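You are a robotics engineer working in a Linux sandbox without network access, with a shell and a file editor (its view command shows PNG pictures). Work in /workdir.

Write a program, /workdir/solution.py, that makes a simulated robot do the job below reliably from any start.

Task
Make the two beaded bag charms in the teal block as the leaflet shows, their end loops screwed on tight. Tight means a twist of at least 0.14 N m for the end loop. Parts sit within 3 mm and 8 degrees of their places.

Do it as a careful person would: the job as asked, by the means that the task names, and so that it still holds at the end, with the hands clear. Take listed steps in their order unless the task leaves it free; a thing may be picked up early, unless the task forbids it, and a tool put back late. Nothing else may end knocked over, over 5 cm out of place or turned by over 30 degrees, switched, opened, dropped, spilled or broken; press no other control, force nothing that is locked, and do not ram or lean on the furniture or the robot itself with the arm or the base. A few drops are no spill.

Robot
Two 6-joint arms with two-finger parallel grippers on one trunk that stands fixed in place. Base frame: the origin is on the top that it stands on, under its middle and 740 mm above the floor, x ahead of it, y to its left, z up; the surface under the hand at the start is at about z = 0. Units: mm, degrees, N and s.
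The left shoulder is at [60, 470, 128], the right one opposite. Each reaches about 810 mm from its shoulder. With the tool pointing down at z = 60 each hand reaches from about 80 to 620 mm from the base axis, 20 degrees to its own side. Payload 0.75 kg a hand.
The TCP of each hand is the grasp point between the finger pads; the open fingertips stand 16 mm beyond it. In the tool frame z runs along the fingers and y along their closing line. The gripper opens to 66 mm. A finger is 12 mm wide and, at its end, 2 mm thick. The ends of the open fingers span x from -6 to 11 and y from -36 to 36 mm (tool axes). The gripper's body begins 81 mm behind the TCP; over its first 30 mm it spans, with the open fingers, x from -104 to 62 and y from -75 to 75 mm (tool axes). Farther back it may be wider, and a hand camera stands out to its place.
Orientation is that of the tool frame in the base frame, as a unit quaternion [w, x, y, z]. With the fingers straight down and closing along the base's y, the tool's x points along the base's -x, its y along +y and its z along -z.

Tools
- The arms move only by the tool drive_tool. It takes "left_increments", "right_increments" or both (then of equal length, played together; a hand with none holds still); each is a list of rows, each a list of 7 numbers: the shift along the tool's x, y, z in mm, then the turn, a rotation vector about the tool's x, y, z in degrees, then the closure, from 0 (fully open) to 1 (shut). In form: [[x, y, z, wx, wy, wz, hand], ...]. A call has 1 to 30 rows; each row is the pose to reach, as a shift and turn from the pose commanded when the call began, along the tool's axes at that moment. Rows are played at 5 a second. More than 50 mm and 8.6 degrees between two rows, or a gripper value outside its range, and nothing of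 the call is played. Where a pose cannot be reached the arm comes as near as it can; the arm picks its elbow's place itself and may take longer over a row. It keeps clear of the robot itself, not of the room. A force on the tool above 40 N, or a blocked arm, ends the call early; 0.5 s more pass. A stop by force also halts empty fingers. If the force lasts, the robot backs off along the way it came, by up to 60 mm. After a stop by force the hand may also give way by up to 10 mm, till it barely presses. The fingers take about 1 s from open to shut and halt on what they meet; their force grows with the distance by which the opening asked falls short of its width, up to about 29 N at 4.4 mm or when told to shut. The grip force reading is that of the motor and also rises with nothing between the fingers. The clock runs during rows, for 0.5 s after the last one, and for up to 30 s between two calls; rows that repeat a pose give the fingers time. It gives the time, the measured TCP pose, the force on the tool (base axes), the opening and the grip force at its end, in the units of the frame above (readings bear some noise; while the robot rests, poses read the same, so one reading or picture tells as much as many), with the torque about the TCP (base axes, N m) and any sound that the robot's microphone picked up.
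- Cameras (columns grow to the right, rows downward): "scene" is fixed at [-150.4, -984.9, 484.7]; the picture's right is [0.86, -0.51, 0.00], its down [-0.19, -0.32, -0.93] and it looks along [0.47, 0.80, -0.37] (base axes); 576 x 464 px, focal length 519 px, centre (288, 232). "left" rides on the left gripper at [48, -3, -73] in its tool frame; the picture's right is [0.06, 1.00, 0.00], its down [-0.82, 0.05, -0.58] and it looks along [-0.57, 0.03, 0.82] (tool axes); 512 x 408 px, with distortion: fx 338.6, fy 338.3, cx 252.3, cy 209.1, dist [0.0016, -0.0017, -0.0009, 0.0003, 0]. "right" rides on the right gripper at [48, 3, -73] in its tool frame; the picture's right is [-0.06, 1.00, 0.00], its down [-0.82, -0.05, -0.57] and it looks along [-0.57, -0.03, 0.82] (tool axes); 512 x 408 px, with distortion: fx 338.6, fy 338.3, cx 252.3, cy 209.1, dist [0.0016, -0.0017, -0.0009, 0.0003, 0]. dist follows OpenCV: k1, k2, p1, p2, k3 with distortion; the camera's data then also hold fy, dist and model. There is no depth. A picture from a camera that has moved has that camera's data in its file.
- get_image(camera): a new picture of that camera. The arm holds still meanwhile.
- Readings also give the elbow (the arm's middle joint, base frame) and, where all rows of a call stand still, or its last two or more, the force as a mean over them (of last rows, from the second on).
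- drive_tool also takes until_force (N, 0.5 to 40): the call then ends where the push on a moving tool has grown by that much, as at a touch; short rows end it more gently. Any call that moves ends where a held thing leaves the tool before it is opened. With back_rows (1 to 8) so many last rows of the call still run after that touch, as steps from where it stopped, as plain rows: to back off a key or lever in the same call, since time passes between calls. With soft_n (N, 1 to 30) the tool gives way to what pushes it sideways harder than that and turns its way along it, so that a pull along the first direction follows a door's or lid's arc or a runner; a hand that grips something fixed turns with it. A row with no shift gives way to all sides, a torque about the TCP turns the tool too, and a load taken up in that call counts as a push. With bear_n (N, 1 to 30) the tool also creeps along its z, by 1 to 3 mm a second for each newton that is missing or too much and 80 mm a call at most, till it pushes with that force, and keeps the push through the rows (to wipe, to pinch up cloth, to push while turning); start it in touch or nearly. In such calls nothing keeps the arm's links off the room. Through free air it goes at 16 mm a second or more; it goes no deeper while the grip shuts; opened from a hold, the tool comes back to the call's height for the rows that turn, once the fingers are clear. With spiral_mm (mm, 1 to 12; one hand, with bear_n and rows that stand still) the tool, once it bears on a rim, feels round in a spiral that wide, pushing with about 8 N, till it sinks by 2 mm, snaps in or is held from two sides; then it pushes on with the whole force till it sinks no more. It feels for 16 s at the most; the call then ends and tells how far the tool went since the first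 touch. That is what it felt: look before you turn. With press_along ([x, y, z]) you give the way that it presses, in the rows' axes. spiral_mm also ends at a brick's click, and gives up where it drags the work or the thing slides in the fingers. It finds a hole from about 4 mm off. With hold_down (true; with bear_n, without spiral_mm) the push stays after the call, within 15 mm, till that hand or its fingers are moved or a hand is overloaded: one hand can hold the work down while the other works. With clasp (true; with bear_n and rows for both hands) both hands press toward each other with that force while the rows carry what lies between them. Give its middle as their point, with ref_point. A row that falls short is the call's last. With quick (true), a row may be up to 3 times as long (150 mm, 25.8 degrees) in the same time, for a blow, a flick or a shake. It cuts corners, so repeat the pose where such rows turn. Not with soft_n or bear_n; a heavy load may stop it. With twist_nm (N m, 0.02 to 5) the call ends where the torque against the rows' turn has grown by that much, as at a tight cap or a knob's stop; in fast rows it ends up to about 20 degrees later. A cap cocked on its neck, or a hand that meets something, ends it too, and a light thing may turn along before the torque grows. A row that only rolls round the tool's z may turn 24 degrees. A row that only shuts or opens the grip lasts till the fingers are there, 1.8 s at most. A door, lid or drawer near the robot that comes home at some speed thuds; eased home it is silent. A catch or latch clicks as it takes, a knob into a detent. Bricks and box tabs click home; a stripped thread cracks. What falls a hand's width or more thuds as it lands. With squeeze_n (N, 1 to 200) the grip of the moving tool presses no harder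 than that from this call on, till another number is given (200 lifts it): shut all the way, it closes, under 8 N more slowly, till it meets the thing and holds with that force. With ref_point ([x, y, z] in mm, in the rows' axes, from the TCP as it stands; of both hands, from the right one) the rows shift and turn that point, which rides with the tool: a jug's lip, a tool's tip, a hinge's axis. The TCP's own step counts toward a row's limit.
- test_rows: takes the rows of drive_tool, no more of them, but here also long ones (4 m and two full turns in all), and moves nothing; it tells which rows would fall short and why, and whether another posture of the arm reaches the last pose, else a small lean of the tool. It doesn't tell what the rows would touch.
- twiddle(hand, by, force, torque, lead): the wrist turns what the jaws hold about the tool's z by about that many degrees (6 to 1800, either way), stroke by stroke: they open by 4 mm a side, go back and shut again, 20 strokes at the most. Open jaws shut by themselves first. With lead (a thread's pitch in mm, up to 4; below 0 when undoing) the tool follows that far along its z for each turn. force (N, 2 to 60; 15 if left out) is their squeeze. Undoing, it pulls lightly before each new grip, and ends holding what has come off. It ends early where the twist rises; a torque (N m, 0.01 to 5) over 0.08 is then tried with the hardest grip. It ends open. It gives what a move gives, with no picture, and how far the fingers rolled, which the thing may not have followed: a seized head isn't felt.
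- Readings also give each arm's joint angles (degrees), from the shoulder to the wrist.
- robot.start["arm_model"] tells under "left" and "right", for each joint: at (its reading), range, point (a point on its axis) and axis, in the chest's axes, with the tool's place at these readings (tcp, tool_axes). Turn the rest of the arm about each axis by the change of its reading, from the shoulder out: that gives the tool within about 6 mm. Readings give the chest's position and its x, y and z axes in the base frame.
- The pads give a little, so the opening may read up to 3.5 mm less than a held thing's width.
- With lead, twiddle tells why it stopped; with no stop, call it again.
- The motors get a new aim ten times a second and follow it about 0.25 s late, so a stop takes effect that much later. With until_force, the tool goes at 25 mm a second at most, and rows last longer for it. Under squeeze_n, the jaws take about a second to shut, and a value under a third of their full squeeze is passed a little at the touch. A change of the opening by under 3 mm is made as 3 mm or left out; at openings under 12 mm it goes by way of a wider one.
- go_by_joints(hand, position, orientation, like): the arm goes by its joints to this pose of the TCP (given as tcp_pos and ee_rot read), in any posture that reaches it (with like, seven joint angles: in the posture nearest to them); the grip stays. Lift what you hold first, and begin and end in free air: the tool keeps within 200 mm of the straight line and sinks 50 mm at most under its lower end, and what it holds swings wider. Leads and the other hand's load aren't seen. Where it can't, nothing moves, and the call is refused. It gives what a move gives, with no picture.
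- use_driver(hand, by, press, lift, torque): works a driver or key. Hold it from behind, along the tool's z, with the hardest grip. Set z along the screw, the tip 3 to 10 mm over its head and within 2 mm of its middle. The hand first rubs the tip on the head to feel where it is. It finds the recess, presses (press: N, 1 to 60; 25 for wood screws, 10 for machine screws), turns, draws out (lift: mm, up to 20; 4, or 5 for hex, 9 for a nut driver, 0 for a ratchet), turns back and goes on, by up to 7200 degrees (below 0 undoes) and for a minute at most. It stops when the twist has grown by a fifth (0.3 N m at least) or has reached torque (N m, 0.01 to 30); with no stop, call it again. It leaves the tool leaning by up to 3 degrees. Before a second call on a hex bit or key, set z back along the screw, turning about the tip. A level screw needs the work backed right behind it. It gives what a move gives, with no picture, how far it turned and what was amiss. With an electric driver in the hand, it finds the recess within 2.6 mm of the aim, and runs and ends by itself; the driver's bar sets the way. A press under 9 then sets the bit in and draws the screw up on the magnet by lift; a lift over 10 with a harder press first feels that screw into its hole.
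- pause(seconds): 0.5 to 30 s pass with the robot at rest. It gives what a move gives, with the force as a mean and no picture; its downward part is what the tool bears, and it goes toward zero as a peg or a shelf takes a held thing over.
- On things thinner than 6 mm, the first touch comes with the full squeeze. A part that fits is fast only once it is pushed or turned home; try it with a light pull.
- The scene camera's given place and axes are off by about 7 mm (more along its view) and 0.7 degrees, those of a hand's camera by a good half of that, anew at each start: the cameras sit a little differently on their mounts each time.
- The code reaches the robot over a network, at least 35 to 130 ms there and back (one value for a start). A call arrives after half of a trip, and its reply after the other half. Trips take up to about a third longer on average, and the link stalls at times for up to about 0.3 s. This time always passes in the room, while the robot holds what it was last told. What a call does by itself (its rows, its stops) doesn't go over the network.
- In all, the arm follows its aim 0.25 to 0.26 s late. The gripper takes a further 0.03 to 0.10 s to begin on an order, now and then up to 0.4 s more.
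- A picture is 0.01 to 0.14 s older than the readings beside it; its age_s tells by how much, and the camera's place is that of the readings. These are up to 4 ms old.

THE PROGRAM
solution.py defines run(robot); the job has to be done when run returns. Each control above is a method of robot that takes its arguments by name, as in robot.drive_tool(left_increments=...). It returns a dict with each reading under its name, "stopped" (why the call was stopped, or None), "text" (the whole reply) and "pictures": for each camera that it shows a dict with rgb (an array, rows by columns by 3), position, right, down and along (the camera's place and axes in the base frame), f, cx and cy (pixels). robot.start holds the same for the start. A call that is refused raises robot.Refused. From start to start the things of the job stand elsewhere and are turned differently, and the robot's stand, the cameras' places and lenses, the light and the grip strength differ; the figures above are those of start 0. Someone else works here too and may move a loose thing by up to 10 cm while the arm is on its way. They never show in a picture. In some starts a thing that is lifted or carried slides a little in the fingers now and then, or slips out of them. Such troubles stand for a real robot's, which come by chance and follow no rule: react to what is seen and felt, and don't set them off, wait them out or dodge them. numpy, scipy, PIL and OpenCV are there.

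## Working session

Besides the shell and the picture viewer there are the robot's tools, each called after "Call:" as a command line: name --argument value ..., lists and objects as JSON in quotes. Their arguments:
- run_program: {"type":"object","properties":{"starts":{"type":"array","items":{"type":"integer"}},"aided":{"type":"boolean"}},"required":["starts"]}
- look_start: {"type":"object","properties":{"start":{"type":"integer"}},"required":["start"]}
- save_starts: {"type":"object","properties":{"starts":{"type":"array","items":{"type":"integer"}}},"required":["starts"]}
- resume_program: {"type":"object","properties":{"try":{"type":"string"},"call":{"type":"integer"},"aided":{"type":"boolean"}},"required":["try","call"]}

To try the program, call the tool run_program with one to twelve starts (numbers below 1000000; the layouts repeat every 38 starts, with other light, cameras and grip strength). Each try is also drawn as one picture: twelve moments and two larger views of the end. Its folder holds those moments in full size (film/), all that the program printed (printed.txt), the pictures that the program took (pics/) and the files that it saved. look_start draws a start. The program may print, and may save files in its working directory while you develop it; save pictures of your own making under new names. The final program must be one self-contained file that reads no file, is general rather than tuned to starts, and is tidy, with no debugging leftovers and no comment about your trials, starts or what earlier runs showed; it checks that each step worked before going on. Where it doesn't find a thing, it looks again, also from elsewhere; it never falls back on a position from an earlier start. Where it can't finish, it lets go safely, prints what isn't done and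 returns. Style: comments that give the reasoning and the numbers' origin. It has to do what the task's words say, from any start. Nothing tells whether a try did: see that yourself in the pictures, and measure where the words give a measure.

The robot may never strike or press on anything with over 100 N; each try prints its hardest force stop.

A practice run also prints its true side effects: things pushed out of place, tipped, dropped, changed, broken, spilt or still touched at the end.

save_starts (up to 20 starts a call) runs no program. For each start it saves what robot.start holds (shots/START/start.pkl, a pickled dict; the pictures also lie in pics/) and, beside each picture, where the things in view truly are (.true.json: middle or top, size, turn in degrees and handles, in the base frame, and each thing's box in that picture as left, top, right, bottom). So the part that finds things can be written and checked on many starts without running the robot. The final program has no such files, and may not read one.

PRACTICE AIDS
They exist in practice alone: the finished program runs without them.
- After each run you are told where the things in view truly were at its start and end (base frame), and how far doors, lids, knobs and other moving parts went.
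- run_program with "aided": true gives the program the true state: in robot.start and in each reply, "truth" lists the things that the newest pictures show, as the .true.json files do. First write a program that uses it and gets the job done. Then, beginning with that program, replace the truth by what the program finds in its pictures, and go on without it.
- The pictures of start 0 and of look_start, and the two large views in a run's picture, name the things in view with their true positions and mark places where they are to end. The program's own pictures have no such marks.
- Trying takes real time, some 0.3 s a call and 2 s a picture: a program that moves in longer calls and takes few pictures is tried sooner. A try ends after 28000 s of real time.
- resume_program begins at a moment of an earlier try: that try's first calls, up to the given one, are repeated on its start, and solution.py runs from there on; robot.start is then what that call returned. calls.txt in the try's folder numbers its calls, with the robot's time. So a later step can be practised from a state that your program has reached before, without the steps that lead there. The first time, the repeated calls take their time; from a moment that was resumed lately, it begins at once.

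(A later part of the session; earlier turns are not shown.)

```bash
cd /workdir && cat src/h_job.py
```

```text
# ------------------------------------------------ taking and setting down

LEANS = (-42, 52)           # beyond these the camera or the housing opposite it meets the table
TIPS = np.array([[TIP_FAR, 0, TIP_Z], [TIP_NEAR, 0, TIP_Z]])
# How much wider than a part the fingers open, and the least room that the hand asks for: as a rule,
# between other things, and against them, where the fingertips' boxes are 4 mm thicker than need be.
EASY, CRAMPED, WEDGED = (17, 4), (7, 1), (5, -3)


def back_off(part):
    """How far behind its grip the hand stops to look: its fingers are then above the part."""
    return 112 if part.shape is BAR and part.tilt() < 45 else 60


def above_floor(p, R, floor):
    """The TCP place, raised if need be so that the fingertips stay 1 mm above the floor."""
    return at_height(p, max(p[2], floor + 1 - np.min(TIPS @ R[2])))


def room_at(arm, p, R, part, obstacles, spare):
    """The least clearance at a pose, on the way in along the fingers and on the way up from it."""
    least, obstacles = 25.0, above(obstacles, part.floor())
    for way in (0 * Z, -R[:, 2] * back_off(part), -R[:, 2] * back_off(part) / 2, -R[:, 2] * 15, Z * 35):
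        q = inverse(arm.side, p + way, R)
        least = min(least, clearance(arm.side, q, part.shape.width + spare, obstacles)) if slack(q) > 0 else -99
        if least < WEDGED[1]:
            break
    return least


class Grip:
    """One way to take a resting part: the pads are upright, and close across its axis."""

    def __init__(self, arm, part, yaw, lean, margins, obstacles):
        self.arm, self.part, self.yaw, self.lean = arm, part, yaw, lean
        self.margins, self.obstacles, self.cost = margins, obstacles, 0.0
        self.R = facing(yaw, lean)
        point = part.shape.grip if lean == 0 and part.upright() else np.array([PAD_X, 0, 13])
        self.p = above_floor(part.place - self.R @ point, self.R, part.floor())
        # How the part leans, counted like the tool's lean.
        axis = part.axes[:, 2] * (np.sign(part.axes[2, 2] + 1e-6) if isinstance(part.shape, Bead) else 1)
        self.tipped = 0.0 if part.upright() else np.degrees(np.arctan2(-axis @ heading(yaw), axis[2]))

    def is_like(self, other):
        return self.arm is other.arm and norm(self.p - other.p) < 15 and norm(turn_of(self.R @ other.R.T)) < 20

    def room(self):
        # A bar's own rod fits between upright fingers, but may meet a leaning hand.
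        obstacles = np.vstack([self.obstacles, self.part.balls()[4:]]) if self.lean else self.obstacles
        return room_at(self.arm, self.p, self.R, self.part, obstacles, self.margins[0])

    def is_blind(self):
        """Whether something thicker than a rod hides the part from the camera, at the grip or behind it."""
        eye = self.p + self.R @ self.arm.mount[0]
        thick = above(self.obstacles[self.obstacles[:, 3] > 5], self.part.floor())
        return any(behind(self.part.place[None], eye - self.R[:, 2] * back, thick[:, :3], thick[:, 3] + 2)[0]
                   for back in (0, back_off(self.part)))

    def standing_lean(self):
        """The lean at which the hand sets the part down upright, or None."""
        for tipped in [self.tipped] + [self.tipped - 180 * np.sign(self.tipped)] * isinstance(self.part.shape, Bead):
            if LEANS[0] <= self.lean - tipped <= LEANS[1]:
                return self.lean - tipped
        return None


class Picker(Cell):
    """Gets the loose parts upright into the fingers."""

    def __init__(self, robot):
        super().__init__(robot)
        self.failed = []                            # grips that went wrong
        self.lost_at = None                         # where a part was last seen or felt

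    def grips(self, part, arms, leans, obstacles, margins=EASY):
        """The grips that are within reach, clear of everything else and with a free view, the best first."""
        if part.upright():
            yaws = bearing(part.axes[:, 0]) + np.array(part.shape.grip_yaws)
        else:
            yaws = bearing(part.axes[:, 2]) + np.array([0, 180])
        found, least = [], margins[1]
        for arm in arms:
            now = arm.joints()
            for yaw, lean in itertools.product(yaws, leans):
                grip = Grip(arm, part, yaw, lean, margins, obstacles)
                room = grip.room()
                if room > least and not grip.is_blind():
                    q = inverse(arm.side, grip.p, grip.R)
                    # Room counts most, then an easy posture and a short way.
                    grip.cost = (100 / (room - min(least, 0)) + max(10 - slack(q), 0) / 3 + abs(lean) / 20
                                 + abs(q[5]) / 100 + np.abs(q - now).max() / 100 + (arm is not self.active))
                    grip.cost *= 2 ** sum(map(grip.is_like, self.failed))
                    found.append(grip)
        return sorted(found, key=lambda grip: grip.cost)

    def plan_move(self, part, arms, goal):
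        """A grip and a pose in which to set the part down, so that one of `arms` can then take it upright.

        Where no grip can stand it up, it is first laid down at a place and heading where one can.
        """
        obstacles = self.obstacles(part)
        leans = (0, 15, -15, 30, -30, 45) if part.upright() else (0, 25, -20, 50, -40)
        # As a last resort, the fingers may nudge other loose parts aside.
        for margins, heeded in ((EASY, obstacles), (CRAMPED, obstacles), (WEDGED, self.obstacles(*self.loose))):
            grips = self.grips(part, self.arms, leans, heeded, margins)
            standing = [grip for grip in grips if grip.standing_lean() is not None]
            for grip, lean in [(g, g.standing_lean()) for g in standing[:4]] + [(g, g.lean) for g in grips[:3]]:
                pose = self.plan_rest(grip.arm, part.relative(grip.p, grip.R), lean, arms, goal, obstacles)
                if pose:
                    return grip, pose
        self.forget(part)
        raise Trouble(f"there is no way to move the {part.kind}")

    def resting_pose(self, held, spot, R):
        p = Part.resting(held.kind, spot, R @ held.axes).place - R @ held.place
        return above_floor(p, R, -1.0), R

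    def plan_rest(self, arm, held, lean, arms, goal, obstacles):
        """A pose with this lean that sets a held part on a free spot near `goal`, ready for the next grip."""
        spots = TABLE[np.linalg.norm((TABLE - at_height(self.block, 0))[:, :2], axis=1) < 330]
        spots = spots[spots[:, 0] > 60]
        free = gaps(obstacles, spots)
        order = np.argsort(np.linalg.norm(spots - goal, axis=1) - 4 * np.minimum(free, 70))
        for spot in spots[order][free[order] > 35][:150]:
            outward = bearing(spot - SHOULDER[arm.side])
            for yaw in (90, -90, 60, -60, 120, -120, 0, 30, -30):
                p, R = self.resting_pose(held, spot, facing(outward + yaw, lean))
                part = held.carried(p, R)
                if room_at(arm, p, R, part, obstacles, EASY[0]) > 9 and slack(inverse(arm.side, p, R)) > 5:
                    part = part.settled()
                    if part.upright():
                        following = self.grips(part, arms, (0,), obstacles)
                    else:
                        following = [grip for grip in self.grips(part, self.arms, (50, -40), obstacles)
                                     if grip.standing_lean() is not None and grip.cost < 16]
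                    if following:
                        return p, R
        return None

    def is_other_bead(self, part, view):
        """Whether a close view shows another kind of bead in this one's place; that one is then noted.

        From afar the long yellow bead, for one, may pass for a flat gold one.
        """
        kinds = [kind for kind, shape in SHAPES.items() if isinstance(shape, Bead)]
        score, seen, _ = recognise([view], part.place, kinds, upright, 14, part.floor(), toll=10)
        if seen.kind == part.kind or score < 35 or seen.fit(view, (5, 3, 2), (3, 3, 0.1, 0.1, 0.1, 8)) < 0.85:
            return False
        note("RELABEL", part.kind, seen.kind, seen.place, round(score))  # DEV
        # What was taken for that kind so far is in doubt now.
        self.loose = [other for other in self.loose if other.kind != seen.kind] + [seen]
        return True

    def forget(self, part):
        """Strike off a part that is not where or what it seemed, so that it is sought anew."""
        self.loose.remove(part)
        self.mistaken.append(part.place)
        self.lost_at = part.place

    def find_again(self, part, view):
        """Correct a part's pose from a close view; tells whether it is there."""
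        def as_before(shape):
            return upright(shape) if part.upright() else [turn(Z * yaw) @ part.axes for yaw in range(-12, 13, 4)]

        middle = part.place + part.axes[:, 2] * 9 * (part.shape is LOOP)
        # Seen end on from low down, a shiny part shows no more edges than its shadow,
        # so its known place and posture get the benefit of the doubt.
        score, seen, _ = recognise([view], middle, [part.kind], as_before, 14, part.floor(), toll=10)
        score += 8
        if score < 40:
            toppled_score, other, _ = recognise([view], middle, [part.kind], any_way, 14, part.floor(), toll=10)
            if toppled_score > score:
                score, seen = toppled_score, other
        # On its side, a bead may lean by any angle, and a loop may have rolled.
        rolling = 0.1 if seen.upright() else 12
        tipping = rolling if isinstance(part.shape, Bead) else 0.05
        match = seen.fit(view, (5, 3, 2), (3, 3, 0.1, tipping, rolling, 8), turn(Z * bearing(seen.axes[:, 0])))
        note("again", part.kind, seen.place, seen.place - part.place, round(seen.tilt()), round(score), round(match, 2), round(seen.off_colour(view), 2))  # DEV
        keep("hover", view, seen)  # DEV
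        if match < 0.7 and isinstance(part.shape, Bead) and self.is_other_bead(part, view):
            return False
        # The lower the score, the larger the share of its edges that has to be found.
        if score < 10 or match < (0.6 if score < 18 else 0.45 if score < 45 else 0.4 * (part.shape is BAR)):
            return False
        part.place, part.axes = seen.place, seen.axes
        return True

    def hover(self, grip):
        """Look at the part from behind the grip; gives that grip on the part as seen, or None to plan anew."""
        part, before = grip.part, Part(grip.part.kind, grip.part.place, grip.part.axes)
        grip.arm.closure = 1 - (part.shape.width + grip.margins[0]) / OPENING
        view = self.look_from(grip.arm, grip.p - grip.R[:, 2] * back_off(part), grip.R)
        if not self.find_again(part, view):
            self.forget(part)
            return None
        if norm(part.place - before.place) > 14 or abs(part.tilt() - before.tilt()) > 15:
            return None
        if part.upright():
            change = min(wrap(bearing(part.axes[:, 0]) + np.array(part.shape.grip_yaws) - grip.yaw), key=abs)
        else:
            change = wrap(bearing(part.axes[:, 2]) - grip.yaw, 180)
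        grip = Grip(grip.arm, part, grip.yaw + change, grip.lean, grip.margins, grip.obstacles)
        return grip if abs(change) < 20 and grip.room() > min(grip.margins[1], CRAMPED[1]) else None

    def take(self, grip):
        arm, part, p, R = grip.arm, grip.part, grip.p, grip.R
        arm.line(p - R[:, 2] * (back_off(part) - 22), R, hold=0)
        arm.line(p - R[:, 2] * 10, R, hold=0)
        short = arm.lower(p, R, step=5)
        note("down", part.kind, arm.pose()[0] - p)  # DEV
        if short > 4:
            raise Trouble(f"the fingers met something at the {part.kind}")
        arm.set_opening(0)
        note("gripped", arm.read("width"), arm.read("gripper_force"))  # DEV
        if not -3.5 < arm.read("width") - part.shape.width < 1.5:
            raise Trouble(f"the {part.kind} is not in the fingers as it should be")
        # The pads have centred the part and turned it to face them. As it still rests at
        # a known height, a picture tells how far along them it sits; one from low down less so.
        view = arm.look()
        seen = Part(part.kind, part.relative(*view.tool).place * [1, 0, 1], R.T @ part.axes).carried(*view.tool)
        guess = seen.relative(*view.tool)  # DEV
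        seen.fit(view, (12, 8, 5, 3, 2), (3, 0.3, 1 if grip.lean > 30 else 0.15, 0.3, 0.5, 5), turn(Z * grip.yaw))
        held = seen.relative(*view.tool)
        note("taken", part.kind, held.place, held.place - guess.place, turn_of(held.axes @ guess.axes.T), 0)  # DEV
        keep("taken", view, seen)  # DEV
        if abs(held.place[0] - PAD_X) > 5:
            raise Trouble(f"the {part.kind} sits at the pads' edge")
        arm.held = held
        self.loose.remove(part)
        arm.line(p + Z * 35, R, hold=0)
        self.check_held(arm)

    def check_held(self, arm, view=None):
        """Make sure that the part is still in the fingers; in a view, see whether it has slid or swung."""
        held = arm.held
        if not arm.holding():
            raise Trouble(f"the {held.kind} slipped out")
        if view is None:
            return
        near, far = held.carried(*view.tool), held.carried(*view.tool)
        spread = (2, 0.3, 0.05, 0.3, 1, 1.5)
        match = near.fit(view, (5, 3, 2), spread, view.tool[1])
        part = far if far.fit(view, (18, 12, 6, 3, 2), spread, view.tool[1]) > match + 0.1 else near
        keep("held", view, part)  # DEV
        arm.held = part.relative(*view.tool)
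        # A slide toward the camera and one down the fingers look alike: half is put down to each.
        slide, sight = arm.held.place[0] - held.place[0], arm.held.place - arm.mount[0]
        if slide > 0.6:
            arm.held.place -= sight / sight[0] * slide / 2
        note("held", part.kind, held.place, arm.held.place - held.place, turn_of(arm.held.axes @ held.axes.T), round(match, 2), "far" * (part is far))  # DEV

    def set_down(self, arm, p, R):
        spot = p + R @ arm.held.place
        self.check_held(arm, self.look_from(arm, p + Z * 35, R))
        p, R = self.resting_pose(arm.held, spot, R)
        arm.line(p + Z * 8, R, hold=0)
        arm.lower(p - Z, R, step=4)
        note("set down", arm.pose()[0] - p)  # DEV
        part = arm.held.carried(*arm.pose()).settled()
        arm.held = None
        self.loose.append(part)
        arm.set_opening(part.shape.width + EASY[0])
        arm.line(p - R[:, 2] * back_off(part) if part.shape is BAR else p + Z * 45, R, hold=0)

    def stock(self, kind, count):
        """This many loose parts of a kind. Missing ones are sought where they were lost, then everywhere."""
        middle = at_height(self.block, 0)
        for near, radius in ((middle if self.lost_at is None else self.lost_at, 130), (middle, 400)):
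            wanted = [kind] * (count - sum(part.kind == kind for part in self.loose))
            if wanted:
                self.search(wanted, near, radius, True)
< truncated lines 274-345 >
...se point

    def next_part(self, name):
        """The part that comes next in a socket, in its place."""
        stack = self.stacks[name]
        kind = PATTERN[name][len(stack)]
        z = stack[-1].place[2] + (stack[-1].shape.height + SHAPES[kind].height) / 2 if stack else FOOT_Z
        return Part(kind, self.socket(name, z), turn(Z * self.block[2]))

    def still_to_do(self):
        return {name: PATTERN[name][len(stack):] for name, stack in self.stacks.items()}

    def arms_at(self, name):
        """The arms that can work with upright fingers all the way down a socket's rod."""
        def reaches(arm, z):
            p = self.socket(name, z)
            return slack(inverse(arm.side, p, facing(bearing(p - SHOULDER[arm.side])))) > 0

        arms = [arm for arm in self.arms if reaches(arm, 35) and reaches(arm, 175)]
        if not arms:
            raise GiveUp("the block is out of reach")
        return arms

    def working_axes(self, arm, name, yaws, heights, roll=None):
        """Of these headings, the clearest for upright work over a socket, with little rolling or a given roll."""
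        others = [part.balls() for part in self.loose + sum((s for n, s in self.stacks.items() if n != name), [])]
        obstacles = np.vstack([above(self.fixed, BLOCK_TOP)] + others)

        def cost(yaw):
            poses = [inverse(arm.side, self.socket(name, z), facing(yaw)) for z in heights]
            room = min(clearance(arm.side, q, 36, obstacles) for q in poses)
            turning = abs(poses[0][5] - (arm.joints()[5] if roll is None else roll))
            # Looking toward the other socket, the camera has the plain top of the block behind the rod.
            astray = max(abs(wrap(yaw - bearing(self.socket(name, 0) - at_height(self.block, 0)) - 180)) - 50, 0)
            return 100 * (abs(poses[0][5]) > 150) + max(20 - room, 0) + (turning + astray) / 60

        return facing(min(yaws, key=cost))

    # ---- bars

    def seat(self, arm, name):
        """Put the held bar into its socket.

        It has only half a millimetre of play, so it goes in tipped, one corner first,
        is pushed into the socket's corner, and is straightened on its way down.
        """
        R = self.working_axes(arm, name, self.block[2] + np.arange(0, 360, 90), (40, 100))
        view = self.look_from(arm, self.socket(name, BLOCK_TOP + 60) - R @ arm.held.place, R)
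        self.check_held(arm, view)
        # The block's edges in this picture tell where the socket is for this posture of the arm.
        place, axes = view.place, view.axes
        empty = [other for other, stack in self.stacks.items() if not stack]
        fit_block(view, self.block, empty, (12, 8, 4, 2, 2), (3, 0.3), 0.5)
        note("block fit", *fit_block.share)  # DEV
        mouth = place + axes @ view.axes.T @ (self.socket(name, BLOCK_TOP) - view.place)
        square = turn(Z * (self.block[2] + turn_of(axes @ view.axes.T)[2]))
        note("mouth", mouth - self.socket(name, BLOCK_TOP), turn_of(axes @ view.axes.T))  # DEV
        held = arm.held
        R = righted(R, held)
        R = turn(Z * wrap(bearing(square[:, 0]) - bearing(R @ held.axes[:, 0]), 90)) @ R
        diagonal = square @ [1, 1, 0]
        tipped = turn(unit(np.cross(Z, diagonal)) * 10) @ R
        corner = held.place + R.T @ (10 * diagonal - 10 * Z)

        def tipped_at(inset, height):
            return mouth + diagonal * (SOCKET_HALF - inset) + Z * height - tipped @ corner

        arm.line(tipped_at(2.3, 12), tipped, hold=0)
        arm.lower(tipped_at(2.3, -4), tipped, step=4)
        note("corner", arm.pose()[0] - tipped_at(2.3, 0))  # DEV
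        arm.line(tipped_at(-1.8, -4.5), tipped, step=1.2)
        note("swept", arm.pose()[0] - tipped_at(0, 0))  # DEV
        seated = above_floor(mouth + Z * (FOOT_Z - BLOCK_TOP) - R @ held.place, R, mouth[2] + 0.5)
        arm.line(seated + Z * 4, R, step=1.5, hold=0)
        short = arm.lower(seated, R, step=2)
        note("seated", arm.pose()[0] - seated)  # DEV
        if short > 4:
            raise Trouble("the bar did not enter its socket")

    # ---- beads

    def find_tip(self, view, name):
        """Where a view shows the tip of a socket's rod, standing or leaning, or None."""
        tip = self.socket(name, TIP_HEIGHT)
        for reach in (3.5, 18):
            rod = Part("rod", self.socket(name, FOOT_Z), np.eye(3))
            score, pixel = Patch(view, tip, 5).match(rod, reach, toll=2)
            rod.place = view.on_level(view.project(tip) + pixel - view.project(rod.place), TIP_HEIGHT) - Z * BAR.TIP
            match = rod.fit(view, (1.5, 1.5), (0.4, 0.4, 0.05, 0.05, 0.05, 0.05))
            note("rod", view.tool[1].T @ (rod.place + Z * BAR.TIP - tip), round(score, 1), round(match, 2))  # DEV
            keep("rod", view, rod)  # DEV
            if score > 2.5 and match > 0.6:
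                return rod.place + Z * BAR.TIP
        return None

    def over_tip(self, arm, name, R, miss):
        """Bring the mouth of the held part's hole just above the rod's tip; gives the pose at which they meet."""
        mouth = Z * arm.held.shape.height / 2
        for height in (38, 55, 75):                 # from lower down, the part would hide the tip
            view = self.look_from(arm, self.socket(name, TIP_HEIGHT + height) + mouth - R @ arm.held.place, R)
            self.check_held(arm, view)
            tip = self.find_tip(view, name)
            if tip is not None:
                break
        else:
            raise Trouble("the rod's tip is not to be seen")
        if arm.held.carried(*view.tool).tilt() > 4:
            R = righted(R, arm.held)
        meeting = tip + mouth - R @ (arm.held.place + [*miss, 0])
        arm.line(meeting + Z * 12, R, step=12, hold=0)
        arm.line(meeting + Z * 4, R, step=4)
        first = arm.pose()[0] - meeting  # DEV
        arm.settle(meeting)
        note("over", first, arm.pose()[0] - meeting)  # DEV
        self.check_held(arm)
        p, R = arm.pose()
        return at_height(p, meeting[2]), R

    def thread(self, arm, name):
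        """Lead the held bead down its rod, onto what is already there."""
        goal = self.next_part(name)
        axes = self.working_axes(arm, name, range(0, 360, 15), (goal.place[2] + 11, 170))
        for miss in MISSES:
            p, R = self.over_tip(arm, name, axes, miss)
            short = arm.lower(p - Z * 6.5, R, step=3)
            note("entry", miss, arm.pose()[0] - p, arm.read("contact_force"))  # DEV
            if short < 2.5:
                break
            arm.line(p + Z * 10, R, hold=0)
        else:
            raise Trouble(f"the {goal.kind} bead did not go onto its rod")
        bottom = self.plumb(name, at_height(p + R @ arm.held.place, goal.place[2] + 0.8)) - R @ arm.held.place
        arm.line(bottom, R, step=12)
        note("bottom", arm.pose()[0] - bottom)  # DEV

    # ---- end loops

    def roll_range(self, arm, name):
        """The widest range of the last joint in which the hand turns freely over a rod."""
        q = inverse(arm.side, self.socket(name, 122), facing(0))
        angles = np.arange(-135, 136, 15)
        runs = ndimage.label([clearance(arm.side, np.r_[q[:5], angle], 36, self.fixed) > 12 for angle in angles])[0]
        return angles[runs == np.bincount(runs, runs > 0).argmax()][[0, -1]]

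    def has_caught(self, arm, name):
        """Whether the thread holds the loop already, so that the beads come along when it is lifted a little.

        The bar stands loose in its socket: lifting such a loop away would pull the charm out.
        """
        p, R = arm.pose()
        before = arm.look()
        arm.line(p + Z * 5, R, step=2.5, hold=2)
        after = arm.look()
        front = np.array([self.socket(name, z) + R @ [9, y, 0] for z in range(66, 98) for y in range(-12, 13)])
        front = front[before.shows(before.project(front))]
        pixels = before.project(front)
        hanging, standing = (np.abs(sample(after.rgb, at) - sample(before.rgb, pixels)).mean()
                             for at in (pixels, after.project(front)))
        note("caught?", arm.pose()[0] - p, hanging, standing)  # DEV
        if hanging < standing:
            arm.lower(p - Z * 2, R, step=2.5)
        return hanging < standing

    def start_loop(self, arm, name):
        """Start the held loop on its thread; gives the place of its barrel."""
        first, last = self.roll_range(arm, name)
        axes = self.working_axes(arm, name, range(0, 360, 15), (120, 170), roll=first)
        for miss in MISSES:
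            p, R = self.over_tip(arm, name, axes, miss)
            # The rod goes 5.5 mm into the barrel before the threads meet.
            sunk = 7 - arm.lower(p - Z * 7, R, step=3)
            note("touch", miss, arm.pose()[0] - p, arm.read("contact_force"))  # DEV
            if sunk > 3 or self.has_caught(arm, name):
                break
            arm.line(p + Z * 12, R, hold=0)
        else:
            raise Trouble("the end loop did not go onto its rod")
        barrel = p + R @ arm.held.place
        arm.held = None                             # from here on it stays with the bar
        shift = self.plumb(name, barrel) - barrel
        if shift.any():
            arm.line(arm.pose()[0] + shift - Z, R, step=3)
        arm.roll(max(last - arm.joints()[5], 0))
        note("started", first, last, arm.pose()[0] - p, arm.read("contact_force"), arm.twist())  # DEV
        return barrel + shift

    def tighten(self, arm, name, barrel):
        """Turn the loop stroke by stroke, until two readings show it tight."""
        first, last = self.roll_range(arm, name)
        barrel = at_height(barrel, self.next_part(name).place[2] + 1.5)
        twists, enough = [0.0, 0.0], TIGHT
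        for _ in range(STROKES):
            arm.set_opening(34)
            arm.roll(first - arm.aimed()[5], hold=0)
            R = facing(bearing(-arm.pose()[1][:, 0]))
            # Taken off its middle, the barrel would be squeezed out of the pads.
            arm.line(barrel - R @ LOOP.grip, R)
            arm.settle(barrel - R @ LOOP.grip, within=0.8)
            note("stroke", arm.pose()[0] - barrel + R @ LOOP.grip)  # DEV
            arm.set_opening(0)
            if arm.read("width") < LOOP.width - 4:
                raise Trouble("the end loop is not on its rod")
            barrel = self.plumb(name, barrel)
            arm.rest_at(barrel - R @ LOOP.grip - Z * 2, R)      # a light push keeps the bar down in its socket
            if self.stroke(arm, last, twists):
                enough = max(enough - 0.01, TIGHT_ENOUGH)
            if sorted(twists)[-2] > enough:
                return
        raise Trouble("the end loop does not get tight")

    def stroke(self, arm, last, twists):
        """Turn as far as the wrist goes or until the loop is tight, noting the twists; tells if the pads slipped."""
        most, slipped = 0.0, False
        seen = []  # DEV
        while not slipped and arm.aimed()[5] < last and sorted(twists)[-2] < TIGHT + 0.02:
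            # From where the loop meets the beads, the twist rises by 0.004 N m a degree.
            arm.roll(min(30 if max(twists[-4:]) < 0.09 else 7, last + 1 - arm.aimed()[5]))
            twists.append(arm.twist())
            seen.append("%.2f/%.1f" % (twists[-1], arm.read("width")))  # DEV
            most = max(most, twists[-1])
            slipped = most > 0.15 and twists[-1] < most - 0.08
        note("twists", *seen)  # DEV
        arm.roll(-3, hold=0)
        return slipped

    # ---- the whole

    def seen_in_place(self, view, name):
        """Where a view shows a socket's next part sitting, or None."""
        def rated(part):
            return recognise([view], part.place, [part.kind], upright, 18 if part.shape is LOOP else 12,
                             part.place[2] - part.shape.height / 2)

        score, seen, _ = rated(self.next_part(name))
        # Without it, the bead below would show whole, and score at least 25 more.
        below = [rated(bead)[0] - 12 for bead in self.stacks[name][1:][-1:]]
        note("placed", seen.kind, seen.place - self.next_part(name).place, round(score), np.round(below), round(seen.off_colour(view), 2))  # DEV
        keep("placed", view, seen)  # DEV
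        # A bar that has fallen may stand on the socket's rim; a seated one is seen within 2.5 mm.
        astray = seen.shape is BAR and norm(seen.place - self.next_part(name).place) > 4.5
        return seen.place if score > max([15] + below) and not astray else None

    def let_go(self, arm, name):
        """Open the fingers, rise off the rod, and see that the part sits in its place."""
        goal = self.next_part(name)
        arm.held = None
        arm.set_opening(goal.shape.width + 12)
        arm.rise(180 if goal.shape is LOOP else 160)
        place = self.seen_in_place(arm.look(), name)
        if place is None:
            raise Trouble(f"the {goal.kind} is not in its place")
        if goal.shape is LOOP and norm(place - goal.place) > LEANING:
            raise Trouble("the charm leans")

    def recover(self, name):
        """Get clear after a trouble; gives the part's place if it has come to sit in its socket all the same."""
        arm, held = self.active, self.active.holding()
        self.get_clear()
        if not held and norm((self.lost_at - self.socket(name, 0))[:2]) < 25:
            ahead = bearing(-arm.pose()[1][:, 0])
            for side in (60, -60):
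                R = self.working_axes(arm, name, ahead + side + np.arange(-30, 31, 15), (175,))
                place = self.seen_in_place(self.look_from(arm, self.socket(name, 175), R), name)
                if place is not None:
                    return place
        return None

    def put(self, name):
        """Bring a socket's next part to its place, mending what goes wrong on the way."""
        goal, trouble = self.next_part(name), None
        count = sum(self.still_to_do().values(), []).count(goal.kind)
        for _ in range(8):
            try:
                place = self.recover(name) if trouble else None
                if place is None:
                    arm = self.fetch(goal.kind, count, self.arms_at(name), goal.place)
                    place = {BAR: self.seat, LOOP: self.start_loop}.get(goal.shape, self.thread)(arm, name)
                if goal.shape is LOOP:
                    self.tighten(self.active, name, place)
                self.let_go(self.active, name)
                self.stacks[name].append(goal)
                return
            except Trouble as newest:
                note("TROUBLE", newest)  # DEV
                trouble = newest
        raise GiveUp(str(trouble))

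    def make_charms(self):
        self.survey()
        self.take_stock(PATTERN["left"] + PATTERN["right"])
        for _ in PATTERN["left"]:
            for name in PATTERN:
                self.put(name)
        self.park(self.active)
```

```bash
cd /workdir && sed -n 270,350p src/h_job.py && cat src/i_run.py
```

```text
        for near, radius in ((middle if self.lost_at is None else self.lost_at, 130), (middle, 400)):
            wanted = [kind] * (count - sum(part.kind == kind for part in self.loose))
            if wanted:
                self.search(wanted, near, radius, True)
        if wanted:
            raise GiveUp(f"the {kind} was not found")
        return [part for part in self.loose if part.kind == kind]

    def fetch(self, kind, count, arms, goal):
        """Get one of the `count` loose parts of a kind upright into the upright fingers of one of `arms`."""
        for _ in range(12):
            # Of two alike, each socket gets the one on its own side.
            part = max(self.stock(kind, count), key=lambda part: part.place[1] * (goal[1] - self.block[1]))
            if sum(grip.part is part for grip in self.failed) >= 3:
                self.forget(part)
                continue
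            direct = self.grips(part, arms, (0,), self.obstacles(part)) if part.upright() else []
            grip, rest = (direct[0], None) if direct else self.plan_move(part, arms, goal)
            note("fetch", kind, grip.arm.side, part.place, round(grip.yaw), grip.lean, round(grip.cost, 1), rest and rest[0])  # DEV
            self.failed.append(grip)
            grip = self.hover(grip)
            if grip:
                self.take(grip)
                self.failed.pop()
                if not rest:
                    return grip.arm
                self.set_down(grip.arm, *rest)
        raise Trouble(f"the {kind} could not be taken")

    def get_clear(self):
        """After a trouble: rise off any rod, and set down what is still held."""
        arm = self.active
        self.lost_at, R = arm.pose()
        if not arm.holding():
            arm.held = None
            arm.set_opening(max(arm.read("width") + 12, 36))
        arm.rise(170)
        if arm.held is not None:
            lean = -np.degrees(np.arcsin(R[2, 0]))
            rest = self.plan_rest(arm, arm.held, lean, self.arms, self.lost_at, self.obstacles())
            if rest is None:
                raise GiveUp(f"there is no free spot for the {arm.held.kind}")
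            self.set_down(arm, *rest)


# ------------------------------------------------------------------ the job

# The leaflet's steps: both bars, then the beads layer by layer, then both end loops.
PATTERN = {"left": ["bar", "red", "gold", "white", "black", "pink", "loop"],
           "right": ["bar", "green", "black", "blue", "gold", "yellow", "loop"]}
FOOT_Z = 24.0               # the middle of a seated bar's foot: the sockets are 10 mm deep
TIP_HEIGHT = FOOT_Z + BAR.TIP
# A bar either stands flat in its socket, or jams there at 6 degrees or more: 10 mm off at its tip.
LEANING = 5.5
# Where a hole that has missed the rod's tip is tried next, in mm along the tool's x and y.
MISSES = ((0, 0), (1.3, 0), (-1.3, 0), (0, 1.3), (0, -1.3), (2.6, 0), (-2.6, 0))
STROKES = 14                # the thread takes about four turns
# Twist readings in N m, of which the wrist's friction makes up about 0.025: the one
# aimed at, and the one that will do where a weak grip slips round the barrel first.
TIGHT, TIGHT_ENOUGH = 0.2, 0.175


def righted(R, part):
    """The tool axes nearest to R that hold this part, given in tool axes, upright."""
    axis = R @ part.axes[:, 2]
    return swing(axis * np.sign(axis[2]), Z) @ R


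class Job(Picker):
    def socket(self, name, z):
        return block_points(self.block, [0, SOCKET_Y[name], z])

    def plumb(self, name, point):
        """A point on a bar, or, if the bar leans, where that point belongs."""
        own = self.socket(name, point[2])
        return own if norm(point - own) > LEANING else point

    def next_part(self, name):
        """The part that comes next in a socket, in its place."""
        stack = self.stacks[name]
        kind = PATTERN[name][len(stack)]


def run(robot):
    job = Job(robot)
    setbacks = (GiveUp, Trouble, robot.Refused)
    try:
        job.make_charms()
    except setbacks as reason:
        if job.active is not None:
            with contextlib.suppress(*setbacks):
                job.get_clear()
            with contextlib.suppress(*setbacks):
                job.park(job.active)
        print(f"Stopped: {reason}.")
        for name, kinds in job.still_to_do().items():
            if kinds:
                print(f"Not done on the {name} charm: {', '.join(kinds)}.")
    else:
        print("Both charms stand in the block, with their end loops tight.")
```

```bash
cd /workdir && cat src/g_cell.py src/f_find.py
```

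```text
# ------------------------------------------------- getting about and looking

LOOKOUT = 310.0             # a height at which the fingers pass over the stands
TABLE = np.array([[x, y, PLAN_HEIGHT] for x in range(-60, 660, 25) for y in range(-600, 601, 25)])
ON_BLOCK = np.array([[x, y, BLOCK_TOP + PLAN_HEIGHT] for x in (-23, 0, 23) for y in range(-63, 64, 21)])


class GiveUp(Exception):
    """The job cannot go on."""


class Cell:
    """The two arms and what is known of their surroundings."""

    def __init__(self, robot):
        self.link = Link(robot)
        self.arms = [Arm(self.link, side) for side in SHOULDER]
        self.active = None                          # the arm that is not parked
        self.block, self.fixed = None, np.vstack([robot_balls(), wall_ball(None)])
        self.loose, self.stacks = [], {name: [] for name in SOCKET_Y}
        self.views = []                             # those that the calibration rests on
        self.mistaken = []                          # places where a close look showed no part

    def obstacles(self, *but):
        parts = self.loose + self.stacks["left"] + self.stacks["right"]
        return np.vstack([self.fixed] + [part.balls() for part in parts if part not in but])

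    def travel(self, arm, p, R, hold=1):
        """Go to a pose by the lowest route that keeps well clear, with the other arm parked."""
        if self.active not in (None, arm):
            self.park(self.active)
        self.active = arm
        obstacles, width = self.obstacles(), max(arm.read("width"), OPENING * (1 - arm.closure))
        start, goal = arm.joints() + arm.offsets, inverse(arm.side, p, R)

        def lifted(q, height):
            place, axes = forward(arm.side, q)[:2]
            if place[2] > height - 10:
                return q
            return np.clip(inverse(arm.side, at_height(place, height), axes), LOWEST, HIGHEST)

        def room(q):
            place, axes = forward(arm.side, q)[:2]
            fingertips = place[2] + TIP_Z * axes[2, 2] - abs(axes[2, 1]) * width / 2
            least = min(clearance(arm.side, q, width, obstacles), fingertips)
            if arm.held is not None:
                load = arm.held.carried(place, axes).balls()
                least = min(least, np.min(np.minimum(load[:, 2], gaps(obstacles, load[:, :3])) - load[:, 3]))
            return least

        def risk(route):
            # A degree of a joint moves the hand's farthest corner by about these mm.
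            steps = [q for a, b in zip(route, route[1:])
                     for q in np.linspace(a, b, int(np.abs(b - a) @ [8, 8, 6, 3, 3, 2] / 20) + 1, endpoint=False)]
            return sum(max(35 - room(q), 0) ** 3 for q in steps)

        routes = [[start, lifted(start, height), lifted(goal, height), goal] for height in (0, 110, 170, 240, LOOKOUT)]
        route = routes[np.argmin([risk(route) + 3000 * i for i, route in enumerate(routes)])]
        for before, q in zip(route, route[1:]):
            if q is not before:
                arm.glide(q - arm.offsets, hold=hold if q is goal else 0)

    def park(self, arm):
        side = np.sign(SHOULDER[arm.side][1])
        self.travel(arm, np.array([250, side * 430, LOOKOUT]), facing(-side * 15), hold=0)
        self.active = None

    def look_from(self, arm, p, R):
        self.travel(arm, p, R, hold=2)
        return arm.look()

    def lookouts(self, arm):
        """High poses of an arm, each with its joint angles and the table spots that it shows."""
        found, side = [], np.sign(SHOULDER[arm.side][1])
        tall = np.vstack([robot_balls(), wall_ball(self.block)])
        for x, y, yaw in itertools.product((130, 220, 310, 400, 490), (20, 140, 260, 380, 500), range(0, 360, 45)):
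            p, R = np.array([x, side * y, LOOKOUT]), facing(yaw, 8)
            q = inverse(arm.side, p, R)
            if slack(q) > 3 and norm((p - SHOULDER[arm.side])[:2]) > 190 and clearance(arm.side, q, OPENING, tall) > 45:
                camera = p + R @ arm.mount[0], R @ arm.mount[1]
                distance = np.linalg.norm(TABLE - camera[0], axis=1)
                shown = arm.lens.shows(arm.lens.project(TABLE, camera), 22) & (distance < 600)
                found.append((arm, p, R, q, shown * np.minimum(450 / distance, 1)))
        return found

    def scan(self, arms, interest):
        """Views from the lookouts that show the most of what is still of interest, one by one."""
        options = [option for arm in arms for option in self.lookouts(arm)]
        while options:
            effort = [np.abs(q - arm.joints()).max() + 200 * (arm is not self.active) for arm, _, _, q, _ in options]
            gains = np.array([option[4] for option in options]) @ interest
            arm, p, R, _, shown = options.pop(np.argmax(gains / (600 + np.array(effort))))
            arm.closure = 0.0
            interest *= 1 - 0.7 * shown
            with contextlib.suppress(Trouble):      # a lookout that cannot be reached is left out
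                yield self.look_from(arm, p, R)

    def aim_camera(self, arm, target, R, distance, row):
        """The TCP place at which the target shows at this distance, on this row of the picture."""
        ray = unit(np.array([0, (row - arm.lens.centre[1]) / arm.lens.focal[1], 1]))
        return target - R @ (arm.mount[0] + arm.mount[1] @ ray * distance)

    def recalibrate(self, marks=()):
        """Calibrate, find the block afresh in every view that can show it, and calibrate again."""
        self.block = calibrate(self.arms, self.views, self.block, marks)
        for view in self.views:
            view.sighting = None
            if view.scale(at_height(self.block, BLOCK_TOP)) > 0.55:
                sight_block(view, self.block, (14, 8, 4, 2, 2))
        self.block = calibrate(self.arms, self.views, self.block, marks)
        note("calibration", self.block, sum(bool(v.sighting) for v in self.views), len(marks), np.abs(calibrate.fit.fun).max())  # DEV

    def survey(self):
        """Find the block, calibrate both arms on it, and find the stands."""
        for arm in self.arms:
            p, R = arm.pose()
            arm.line(at_height(p, LOOKOUT), R, hold=0)
            self.park(arm)
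            arm.anchor()
        interest = np.exp(-np.linalg.norm((TABLE[:, :2] - [270, -40]) / [350, 480], axis=1) ** 4)
        guesses = []
        for arm in self.arms:
            own = interest * np.clip(0.6 + TABLE[:, 1] * np.sign(SHOULDER[arm.side][1]) / 400, 0.1, 1)
            views = []
            for view in self.scan([arm], own):
                views.append(view)
                guess = rough_block(view)
                if guess is not None:
                    sight_block(view, guess, (20, 12, 8, 4, 2, 2))
                    guesses += [guess] * bool(view.sighting)
                if len(views) >= 5:
                    if any(view.sighting for view in views):
                        break
                    middle = np.median(guesses, axis=0)[:2] if guesses else [270, -40]
                    own += np.exp(-np.linalg.norm((TABLE[:, :2] - middle) / (90 if guesses else 200), axis=1) ** 2)
                if len(views) == 20:
                    raise GiveUp("the teal block was not found")
            arm.fingertips = see_fingertips(views)
            self.views += views
        self.block = np.median(guesses, axis=0)
        self.recalibrate()
        self.note_fixed(Plan(self.views))
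        for arm in self.arms[::-1]:
            self.study_block(arm)
            arm.fingertips = see_fingertips([view for view in self.views if view.arm is arm])
        self.recalibrate()

    def note_fixed(self, plan):
        self.fixed = np.vstack([robot_balls(), wall_ball(self.block), block_balls(self.block),
                                find_boards(plan.paper())])

    def study_block(self, arm):
        """Four close views of the block with the wrist turned and bent in different ways."""
        middle, side = at_height(self.block, BLOCK_TOP), np.sign(SHOULDER[arm.side][1])
        outward, taken = bearing(middle - SHOULDER[arm.side]), 0
        for yaw, lean, distance in ((-90, 0, 225), (-40, 25, 240), (0, 0, 215), (60, 0, 230), (-45, 5, 220),
                                    (30, 25, 240), (-15, 15, 290), (0, 35, 260), (20, 10, 260)):
            R = facing(outward + side * yaw, lean)
            p = self.aim_camera(arm, middle, R, distance, 125)
            q = inverse(arm.side, p, R)
            if taken < 4 and slack(q) > 0 and clearance(arm.side, q, OPENING, self.fixed) > 30:
                # Until the parts are known, the fingers stay above the height of a standing bar.
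                with contextlib.suppress(Trouble):
                    self.views.append(self.look_from(arm, at_height(p, max(p[2], 145)), R))
                    taken += 1

    def identify(self, views, spots, wanted, postures, least, toll):
        """Move the wanted kinds that show at these spots in `least` views to the loose parts; gives their marks.

        Each spot's score is lessened by its toll.
        """
        found, marks = [], []
        for spot, cost in zip(spots, toll):
            floor = spot[2] - PLAN_HEIGHT
            best = [v for v in views if v.scale(spot) > 0.5 and v.shows(v.project(spot), 16 * v.scale(spot))]
            if cost < 24 and len(best) >= least and gaps(above(self.obstacles(), floor), [spot])[0] > 6:
                best = sorted(best, key=lambda view: -view.scale(spot))[:8]
                score, part, _ = recognise(best[:5], spot, set(wanted), postures, 12 if floor else 8, floor)
                found.append((score - cost - 5 * sum(norm(part.place - p) < 12 for p in self.mistaken), part, best))
        for score, part, best in sorted(found, key=lambda entry: -entry[0]):
            if score > 16 and part.kind in wanted and gaps(above(self.obstacles(), part.floor()), [part.place])[0] > 2:
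                note("found", part.kind, part.place, round(part.tilt()), round(score), len(best))  # DEV
                wanted.remove(part.kind)
                self.loose.append(part)
                matches = [(view, *Patch(view, part.place).match(part, 6)) for view in best]
                marks.append((part, [(view, pixel) for view, own, pixel in matches if own > 0.5 * score]))
        return marks

    def search(self, wanted, near, radius, fallen, views=()):
        """Look round `near`, then ever farther, until all the wanted kinds are among the loose parts.

        Parts that have fallen may lie in any way, and on the block too.
        """
        plan, marks = Plan(views), []
        distance = np.linalg.norm((TABLE - near)[:, :2], axis=1)
        interest = (np.exp(-(distance / radius) ** 4) + 0.03 * np.exp(-distance / 300)) * (gaps(self.fixed, TABLE) > 8)
        for view in views:
            shown = view.shows(view.project(TABLE), 22) & (np.linalg.norm(TABLE - view.place, axis=1) < 600)
            interest *= 1 - 0.7 * shown
        scan = self.scan(self.arms, interest)
        for count in range(17):
            if count:
                plan.add(next(scan))
            if not fallen:
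                self.note_fixed(plan)
            if count % 2 == 0 and plan.views:
                spots = plan.spots(dense=fallen and count in (4, 12))
                beyond = np.linalg.norm((spots - near)[:, :2], axis=1) - radius - 25 * count * fallen
                marks += self.identify(plan.views, spots, wanted, any_way if fallen else laid_out,
                                       2 if count < 8 else 1, 0.2 * np.maximum(beyond, 0))
            if wanted and fallen and count in (4, 12):
                spots = block_points(self.block, ON_BLOCK)
                self.identify(plan.views, spots, wanted, any_way, 2, np.zeros(len(spots)))
            if not wanted:
                break
        return plan.views, marks

    def take_stock(self, kinds):
        """Find all the parts, and refine the calibration with them, over the whole table."""
        wanted = list(kinds)
        self.views, marks = self.search(wanted, at_height(self.block, 0), 430, False, self.views)
        self.recalibrate([(part.place[2], rays) for part, rays in marks if len(rays) > 1])
        self.note_fixed(Plan(self.views))
        for part, rays in marks:
            if rays:
                part.place = np.mean([view.on_level(pixel, part.place[2]) for view, pixel in rays], axis=0)


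# ------------------------------------------------------------ finding things

# A plan of all the table that the arms reach: rows run along x, columns along y.
PLAN_STEP, PLAN_ORIGIN, PLAN_HEIGHT = 2.0, np.array([-100.0, -680.0]), 8.0
PLAN = np.stack([*(np.indices((420, 680)) * PLAN_STEP + PLAN_ORIGIN[:, None, None]),
                 np.full((420, 680), PLAN_HEIGHT)], axis=-1).astype(np.float32)
FAINT = 0.022               # change of colour per mm, as a share of the brightness, that half counts as an edge


def blur(image, sigma):
    return cv2.GaussianBlur(image, (0, 0), sigma)


def edge_field(rgb, step):
    """Strength (0 to 1) of the edge at each pixel, and its direction as a doubled angle."""
    level = np.log(rgb + 25)
    gx, gy = (cv2.Sobel(level, -1, *order, scale=1 / (8 * step)) for order in ((1, 0), (0, 1)))
    xx, yy, xy = (gx * gx).mean(2), (gy * gy).mean(2), (gx * gy).mean(2)
    return np.dstack([xx + yy, xx - yy, 2 * xy]) / (xx + yy + FAINT ** 2)[..., None]


class Plan:
    """For each spot of the table, how much it looks like paper and like a small thing in the views so far."""

    def __init__(self, views=()):
        self.views = []
        self.votes, self.weights = np.zeros((2, 2) + PLAN.shape[:2])
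        for view in views:
            self.add(view)

    def add(self, view):
        self.views.append(view)
        pixels, distance = view.project(PLAN), np.linalg.norm(PLAN - view.place, axis=2)
        shown = view.shows(pixels) & (distance < min(2 * view.place[2], 650))
        rgb = sample(view.rgb, pixels)
        r, g, b = np.moveaxis(rgb + 1, -1, 0)
        # Wood is tan. The mats are grey and 0.9 to 1.2 times as bright, paper 1.2 to 1.9 times.
        # Other colours are things or print, and have no vote.
        wood = shown & (np.abs(b / r - 0.56) < 0.12) & (np.abs(g / r - 0.8) < 0.1)
        brightness = g / (np.median(g[wood]) if wood.any() else 140)
        grey = (np.abs(b / r - 0.92) < 0.16) & (brightness > 0.75)
        paper = grey * np.clip((brightness - 1.12) / 0.25, 0, 1)
        # A small thing has edges in all directions; grain or a mat's rim has them in one.
        field = blur(edge_field(rgb, PLAN_STEP) * shown[..., None], 7 / PLAN_STEP)
        weight = ndimage.binary_erosion(shown, iterations=4) * (300 / distance) ** 2
        weights = np.array([weight * (wood | grey), weight])
        self.votes += weights * [paper, field[..., 0] - np.hypot(field[..., 1], field[..., 2])]
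        self.weights += weights

    def paper(self):
        return blur(self.votes[0], 2) / (blur(self.weights[0], 2) + 1e-3) > 0.45

    def spots(self, dense=False):
        """Places that look like a small thing: parts reach 0.4 to 0.7.

        Things that touch each other make one blot, which `dense` covers with a place every 12 mm.
        """
        likeness = blur(self.votes[1] / (self.weights[1] + 1e-3), 3)
        if dense:
            return PLAN[::6, ::6][likeness[::6, ::6] > 0.25].astype(float)
        return PLAN[(likeness > 0.28) & (likeness == ndimage.maximum_filter(likeness, 11))].astype(float)


BOARD_HEIGHT, BOARD_DEPTH, BOARD_SLOPE = 265.0, 193.0, 0.5      # the leaflet's and the card's stands lean 27 degrees


def find_boards(paper):
    """Balls that fill the stands whose lower edges bound the paper toward the robot."""
    mask = ndimage.binary_opening(ndimage.binary_closing(paper, np.ones((15, 15))), iterations=5)
    found = [np.zeros((0, 4))]
    edges = []  # DEV
    for contour in cv2.findContours(mask.astype(np.uint8), cv2.RETR_EXTERNAL, cv2.CHAIN_APPROX_NONE)[0]:
        corners = cv2.approxPolyDP(contour, 4, True)[:, 0, ::-1] * PLAN_STEP + PLAN_ORIGIN
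        for a, b in zip(corners, np.roll(corners, -1, axis=0)):
            a, b = at_height(a, 0), at_height(b, 0)
            back = unit(np.cross(Z, b - a))
            if norm(b - a) > 70 and back[0] > 0.68 and cv2.contourArea(contour) > 1500:
                edges.append((a, b))  # DEV
                front = np.linspace(a, b, int(norm(b - a) / 18) + 2)
                for z in np.arange(10, BOARD_HEIGHT, 18):
                    found += [balls(front + Z * z + back * depth, 14)
                              for depth in np.arange(BOARD_SLOPE * z + 13, BOARD_DEPTH - z / 6, 36)]
    find_boards.edges = edges  # DEV
    return np.vstack(found)


class Patch:
    """The edges round a spot in one view, enlarged to a fixed scale, for trying shapes on them."""
    HALF = 140

    def __init__(self, view, spot, scale=1.25):
        self.view, self.middle, self.scale, self.zoom = view, view.project(spot), scale, scale / view.scale(spot)
        pixels = (np.indices((2 * self.HALF,) * 2).T - self.HALF) / self.zoom + self.middle
        rgb = sample(blur(view.rgb, 0.5 / self.zoom) if self.zoom < 0.8 else view.rgb, pixels)
        field = edge_field(rgb, 0.8)
        # An edge point scores up to 0.7 on an edge of its own direction and loses 0.3 without one.
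        field[..., 0] = -0.3
        self.field = blur(field * view.shows(pixels)[..., None], 0.7).astype(np.float32).reshape(-1, 3)

    def match(self, part, reach, toll=0.0):
        """The best score of the part's edges within `reach` mm, and the pixel of its place there.

        A level shift by the whole reach costs `toll` points.
        """
        points, outward = part.edges(self.view)
        pixels = self.view.project(part.place + points)
        nx, ny = unit(self.view.project(part.place + points + 0.2 * outward) - pixels).T
        at = np.round((pixels - self.middle) * self.zoom).astype(int)
        spacing = np.sort(np.linalg.norm(pixels[:, None] - pixels, axis=2), axis=1)[:, 1:3].mean(1)
        lengths = spacing * self.zoom / self.scale * (np.abs(at).max(1) < self.HALF - reach * self.scale - 1)
        steps = int(reach * self.scale)
        shifts = np.indices((2 * steps + 1,) * 2).reshape(2, -1).T - steps
        index = ((at + self.HALF) @ [1, 2 * self.HALF] + (shifts @ [1, 2 * self.HALF])[:, None]) % len(self.field)
        pattern = np.column_stack([np.ones_like(nx), nx * nx - ny * ny, 2 * nx * ny]) * lengths[:, None]
        scores = self.field[index].reshape(len(shifts), -1) @ pattern.ravel()
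        level = self.view.project(part.place + np.array([X, Y])) - self.view.project(part.place)
        scores -= toll * np.sum((shifts / self.zoom @ np.linalg.inv(level) / reach) ** 2, 1)
        return scores.max(), self.view.project(part.place) + shifts[scores.argmax()] / self.zoom


def upright(shape):
    return [turn(Z * yaw) for yaw in range(0, shape.period, 10)]


def toppled(shape):
    if isinstance(shape, Bead):
        return [lying(yaw, tilt) for tilt, full in ((30, 360), (60, 360), (90, 180)) for yaw in range(0, full, 20)]
    return [lying(yaw) for yaw in range(0, 360, 4 if shape is BAR else 12)]


def laid_out(shape):
    return toppled(shape) if shape is LOOP else upright(shape)


def any_way(shape):
    return upright(shape) + toppled(shape)


def recognise(views, spot, kinds, postures, reach=8, floor=0.0, toll=0.0):
    """The part that best explains a spot in these views, its score, and its pixel in each view.

    The score is roughly 0.6 for each mm of matching edge: 25 to 80 for a part, under 12 for clutter.
    """
    patches, best = [Patch(view, spot) for view in views], (-np.inf, None, None)
    for shape in {SHAPES[kind] for kind in kinds}:
        alike = [kind for kind in kinds if SHAPES[kind] is shape]
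        # A lying loop's middle is halfway between its barrel and its ring.
        trials = [Part.resting(alike[0], spot - axes[:, 2] * 9 * (shape is LOOP), axes, floor)
                  for axes in postures(shape)]
        matches = [[patch.match(trial, reach, toll) for patch in patches] for trial in trials]
        # Upright gets the benefit of the doubt; any long straight edge scores 20 or more as a lying bar.
        doubt = (postures is any_way) * (20 if shape is BAR else 2)
        scores = [np.mean([m[0] for m in row]) - doubt * (not trial.upright()) for row, trial in zip(matches, trials)]
        trial, pixels = trials[np.argmax(scores)], [m[1] for m in matches[np.argmax(scores)]]
        places = [view.on_level(pixel, trial.place[2]) for view, pixel in zip(views, pixels)]
        for kind in alike:
            off = np.median([Part(kind, place, trial.axes).off_colour(view) for view, place in zip(views, places)])
            score = max(scores) - 70 * max(off - 0.2, 0)
            if score > best[0]:
                best = score, Part(kind, np.median(places, axis=0), trial.axes), pixels
    return best
```

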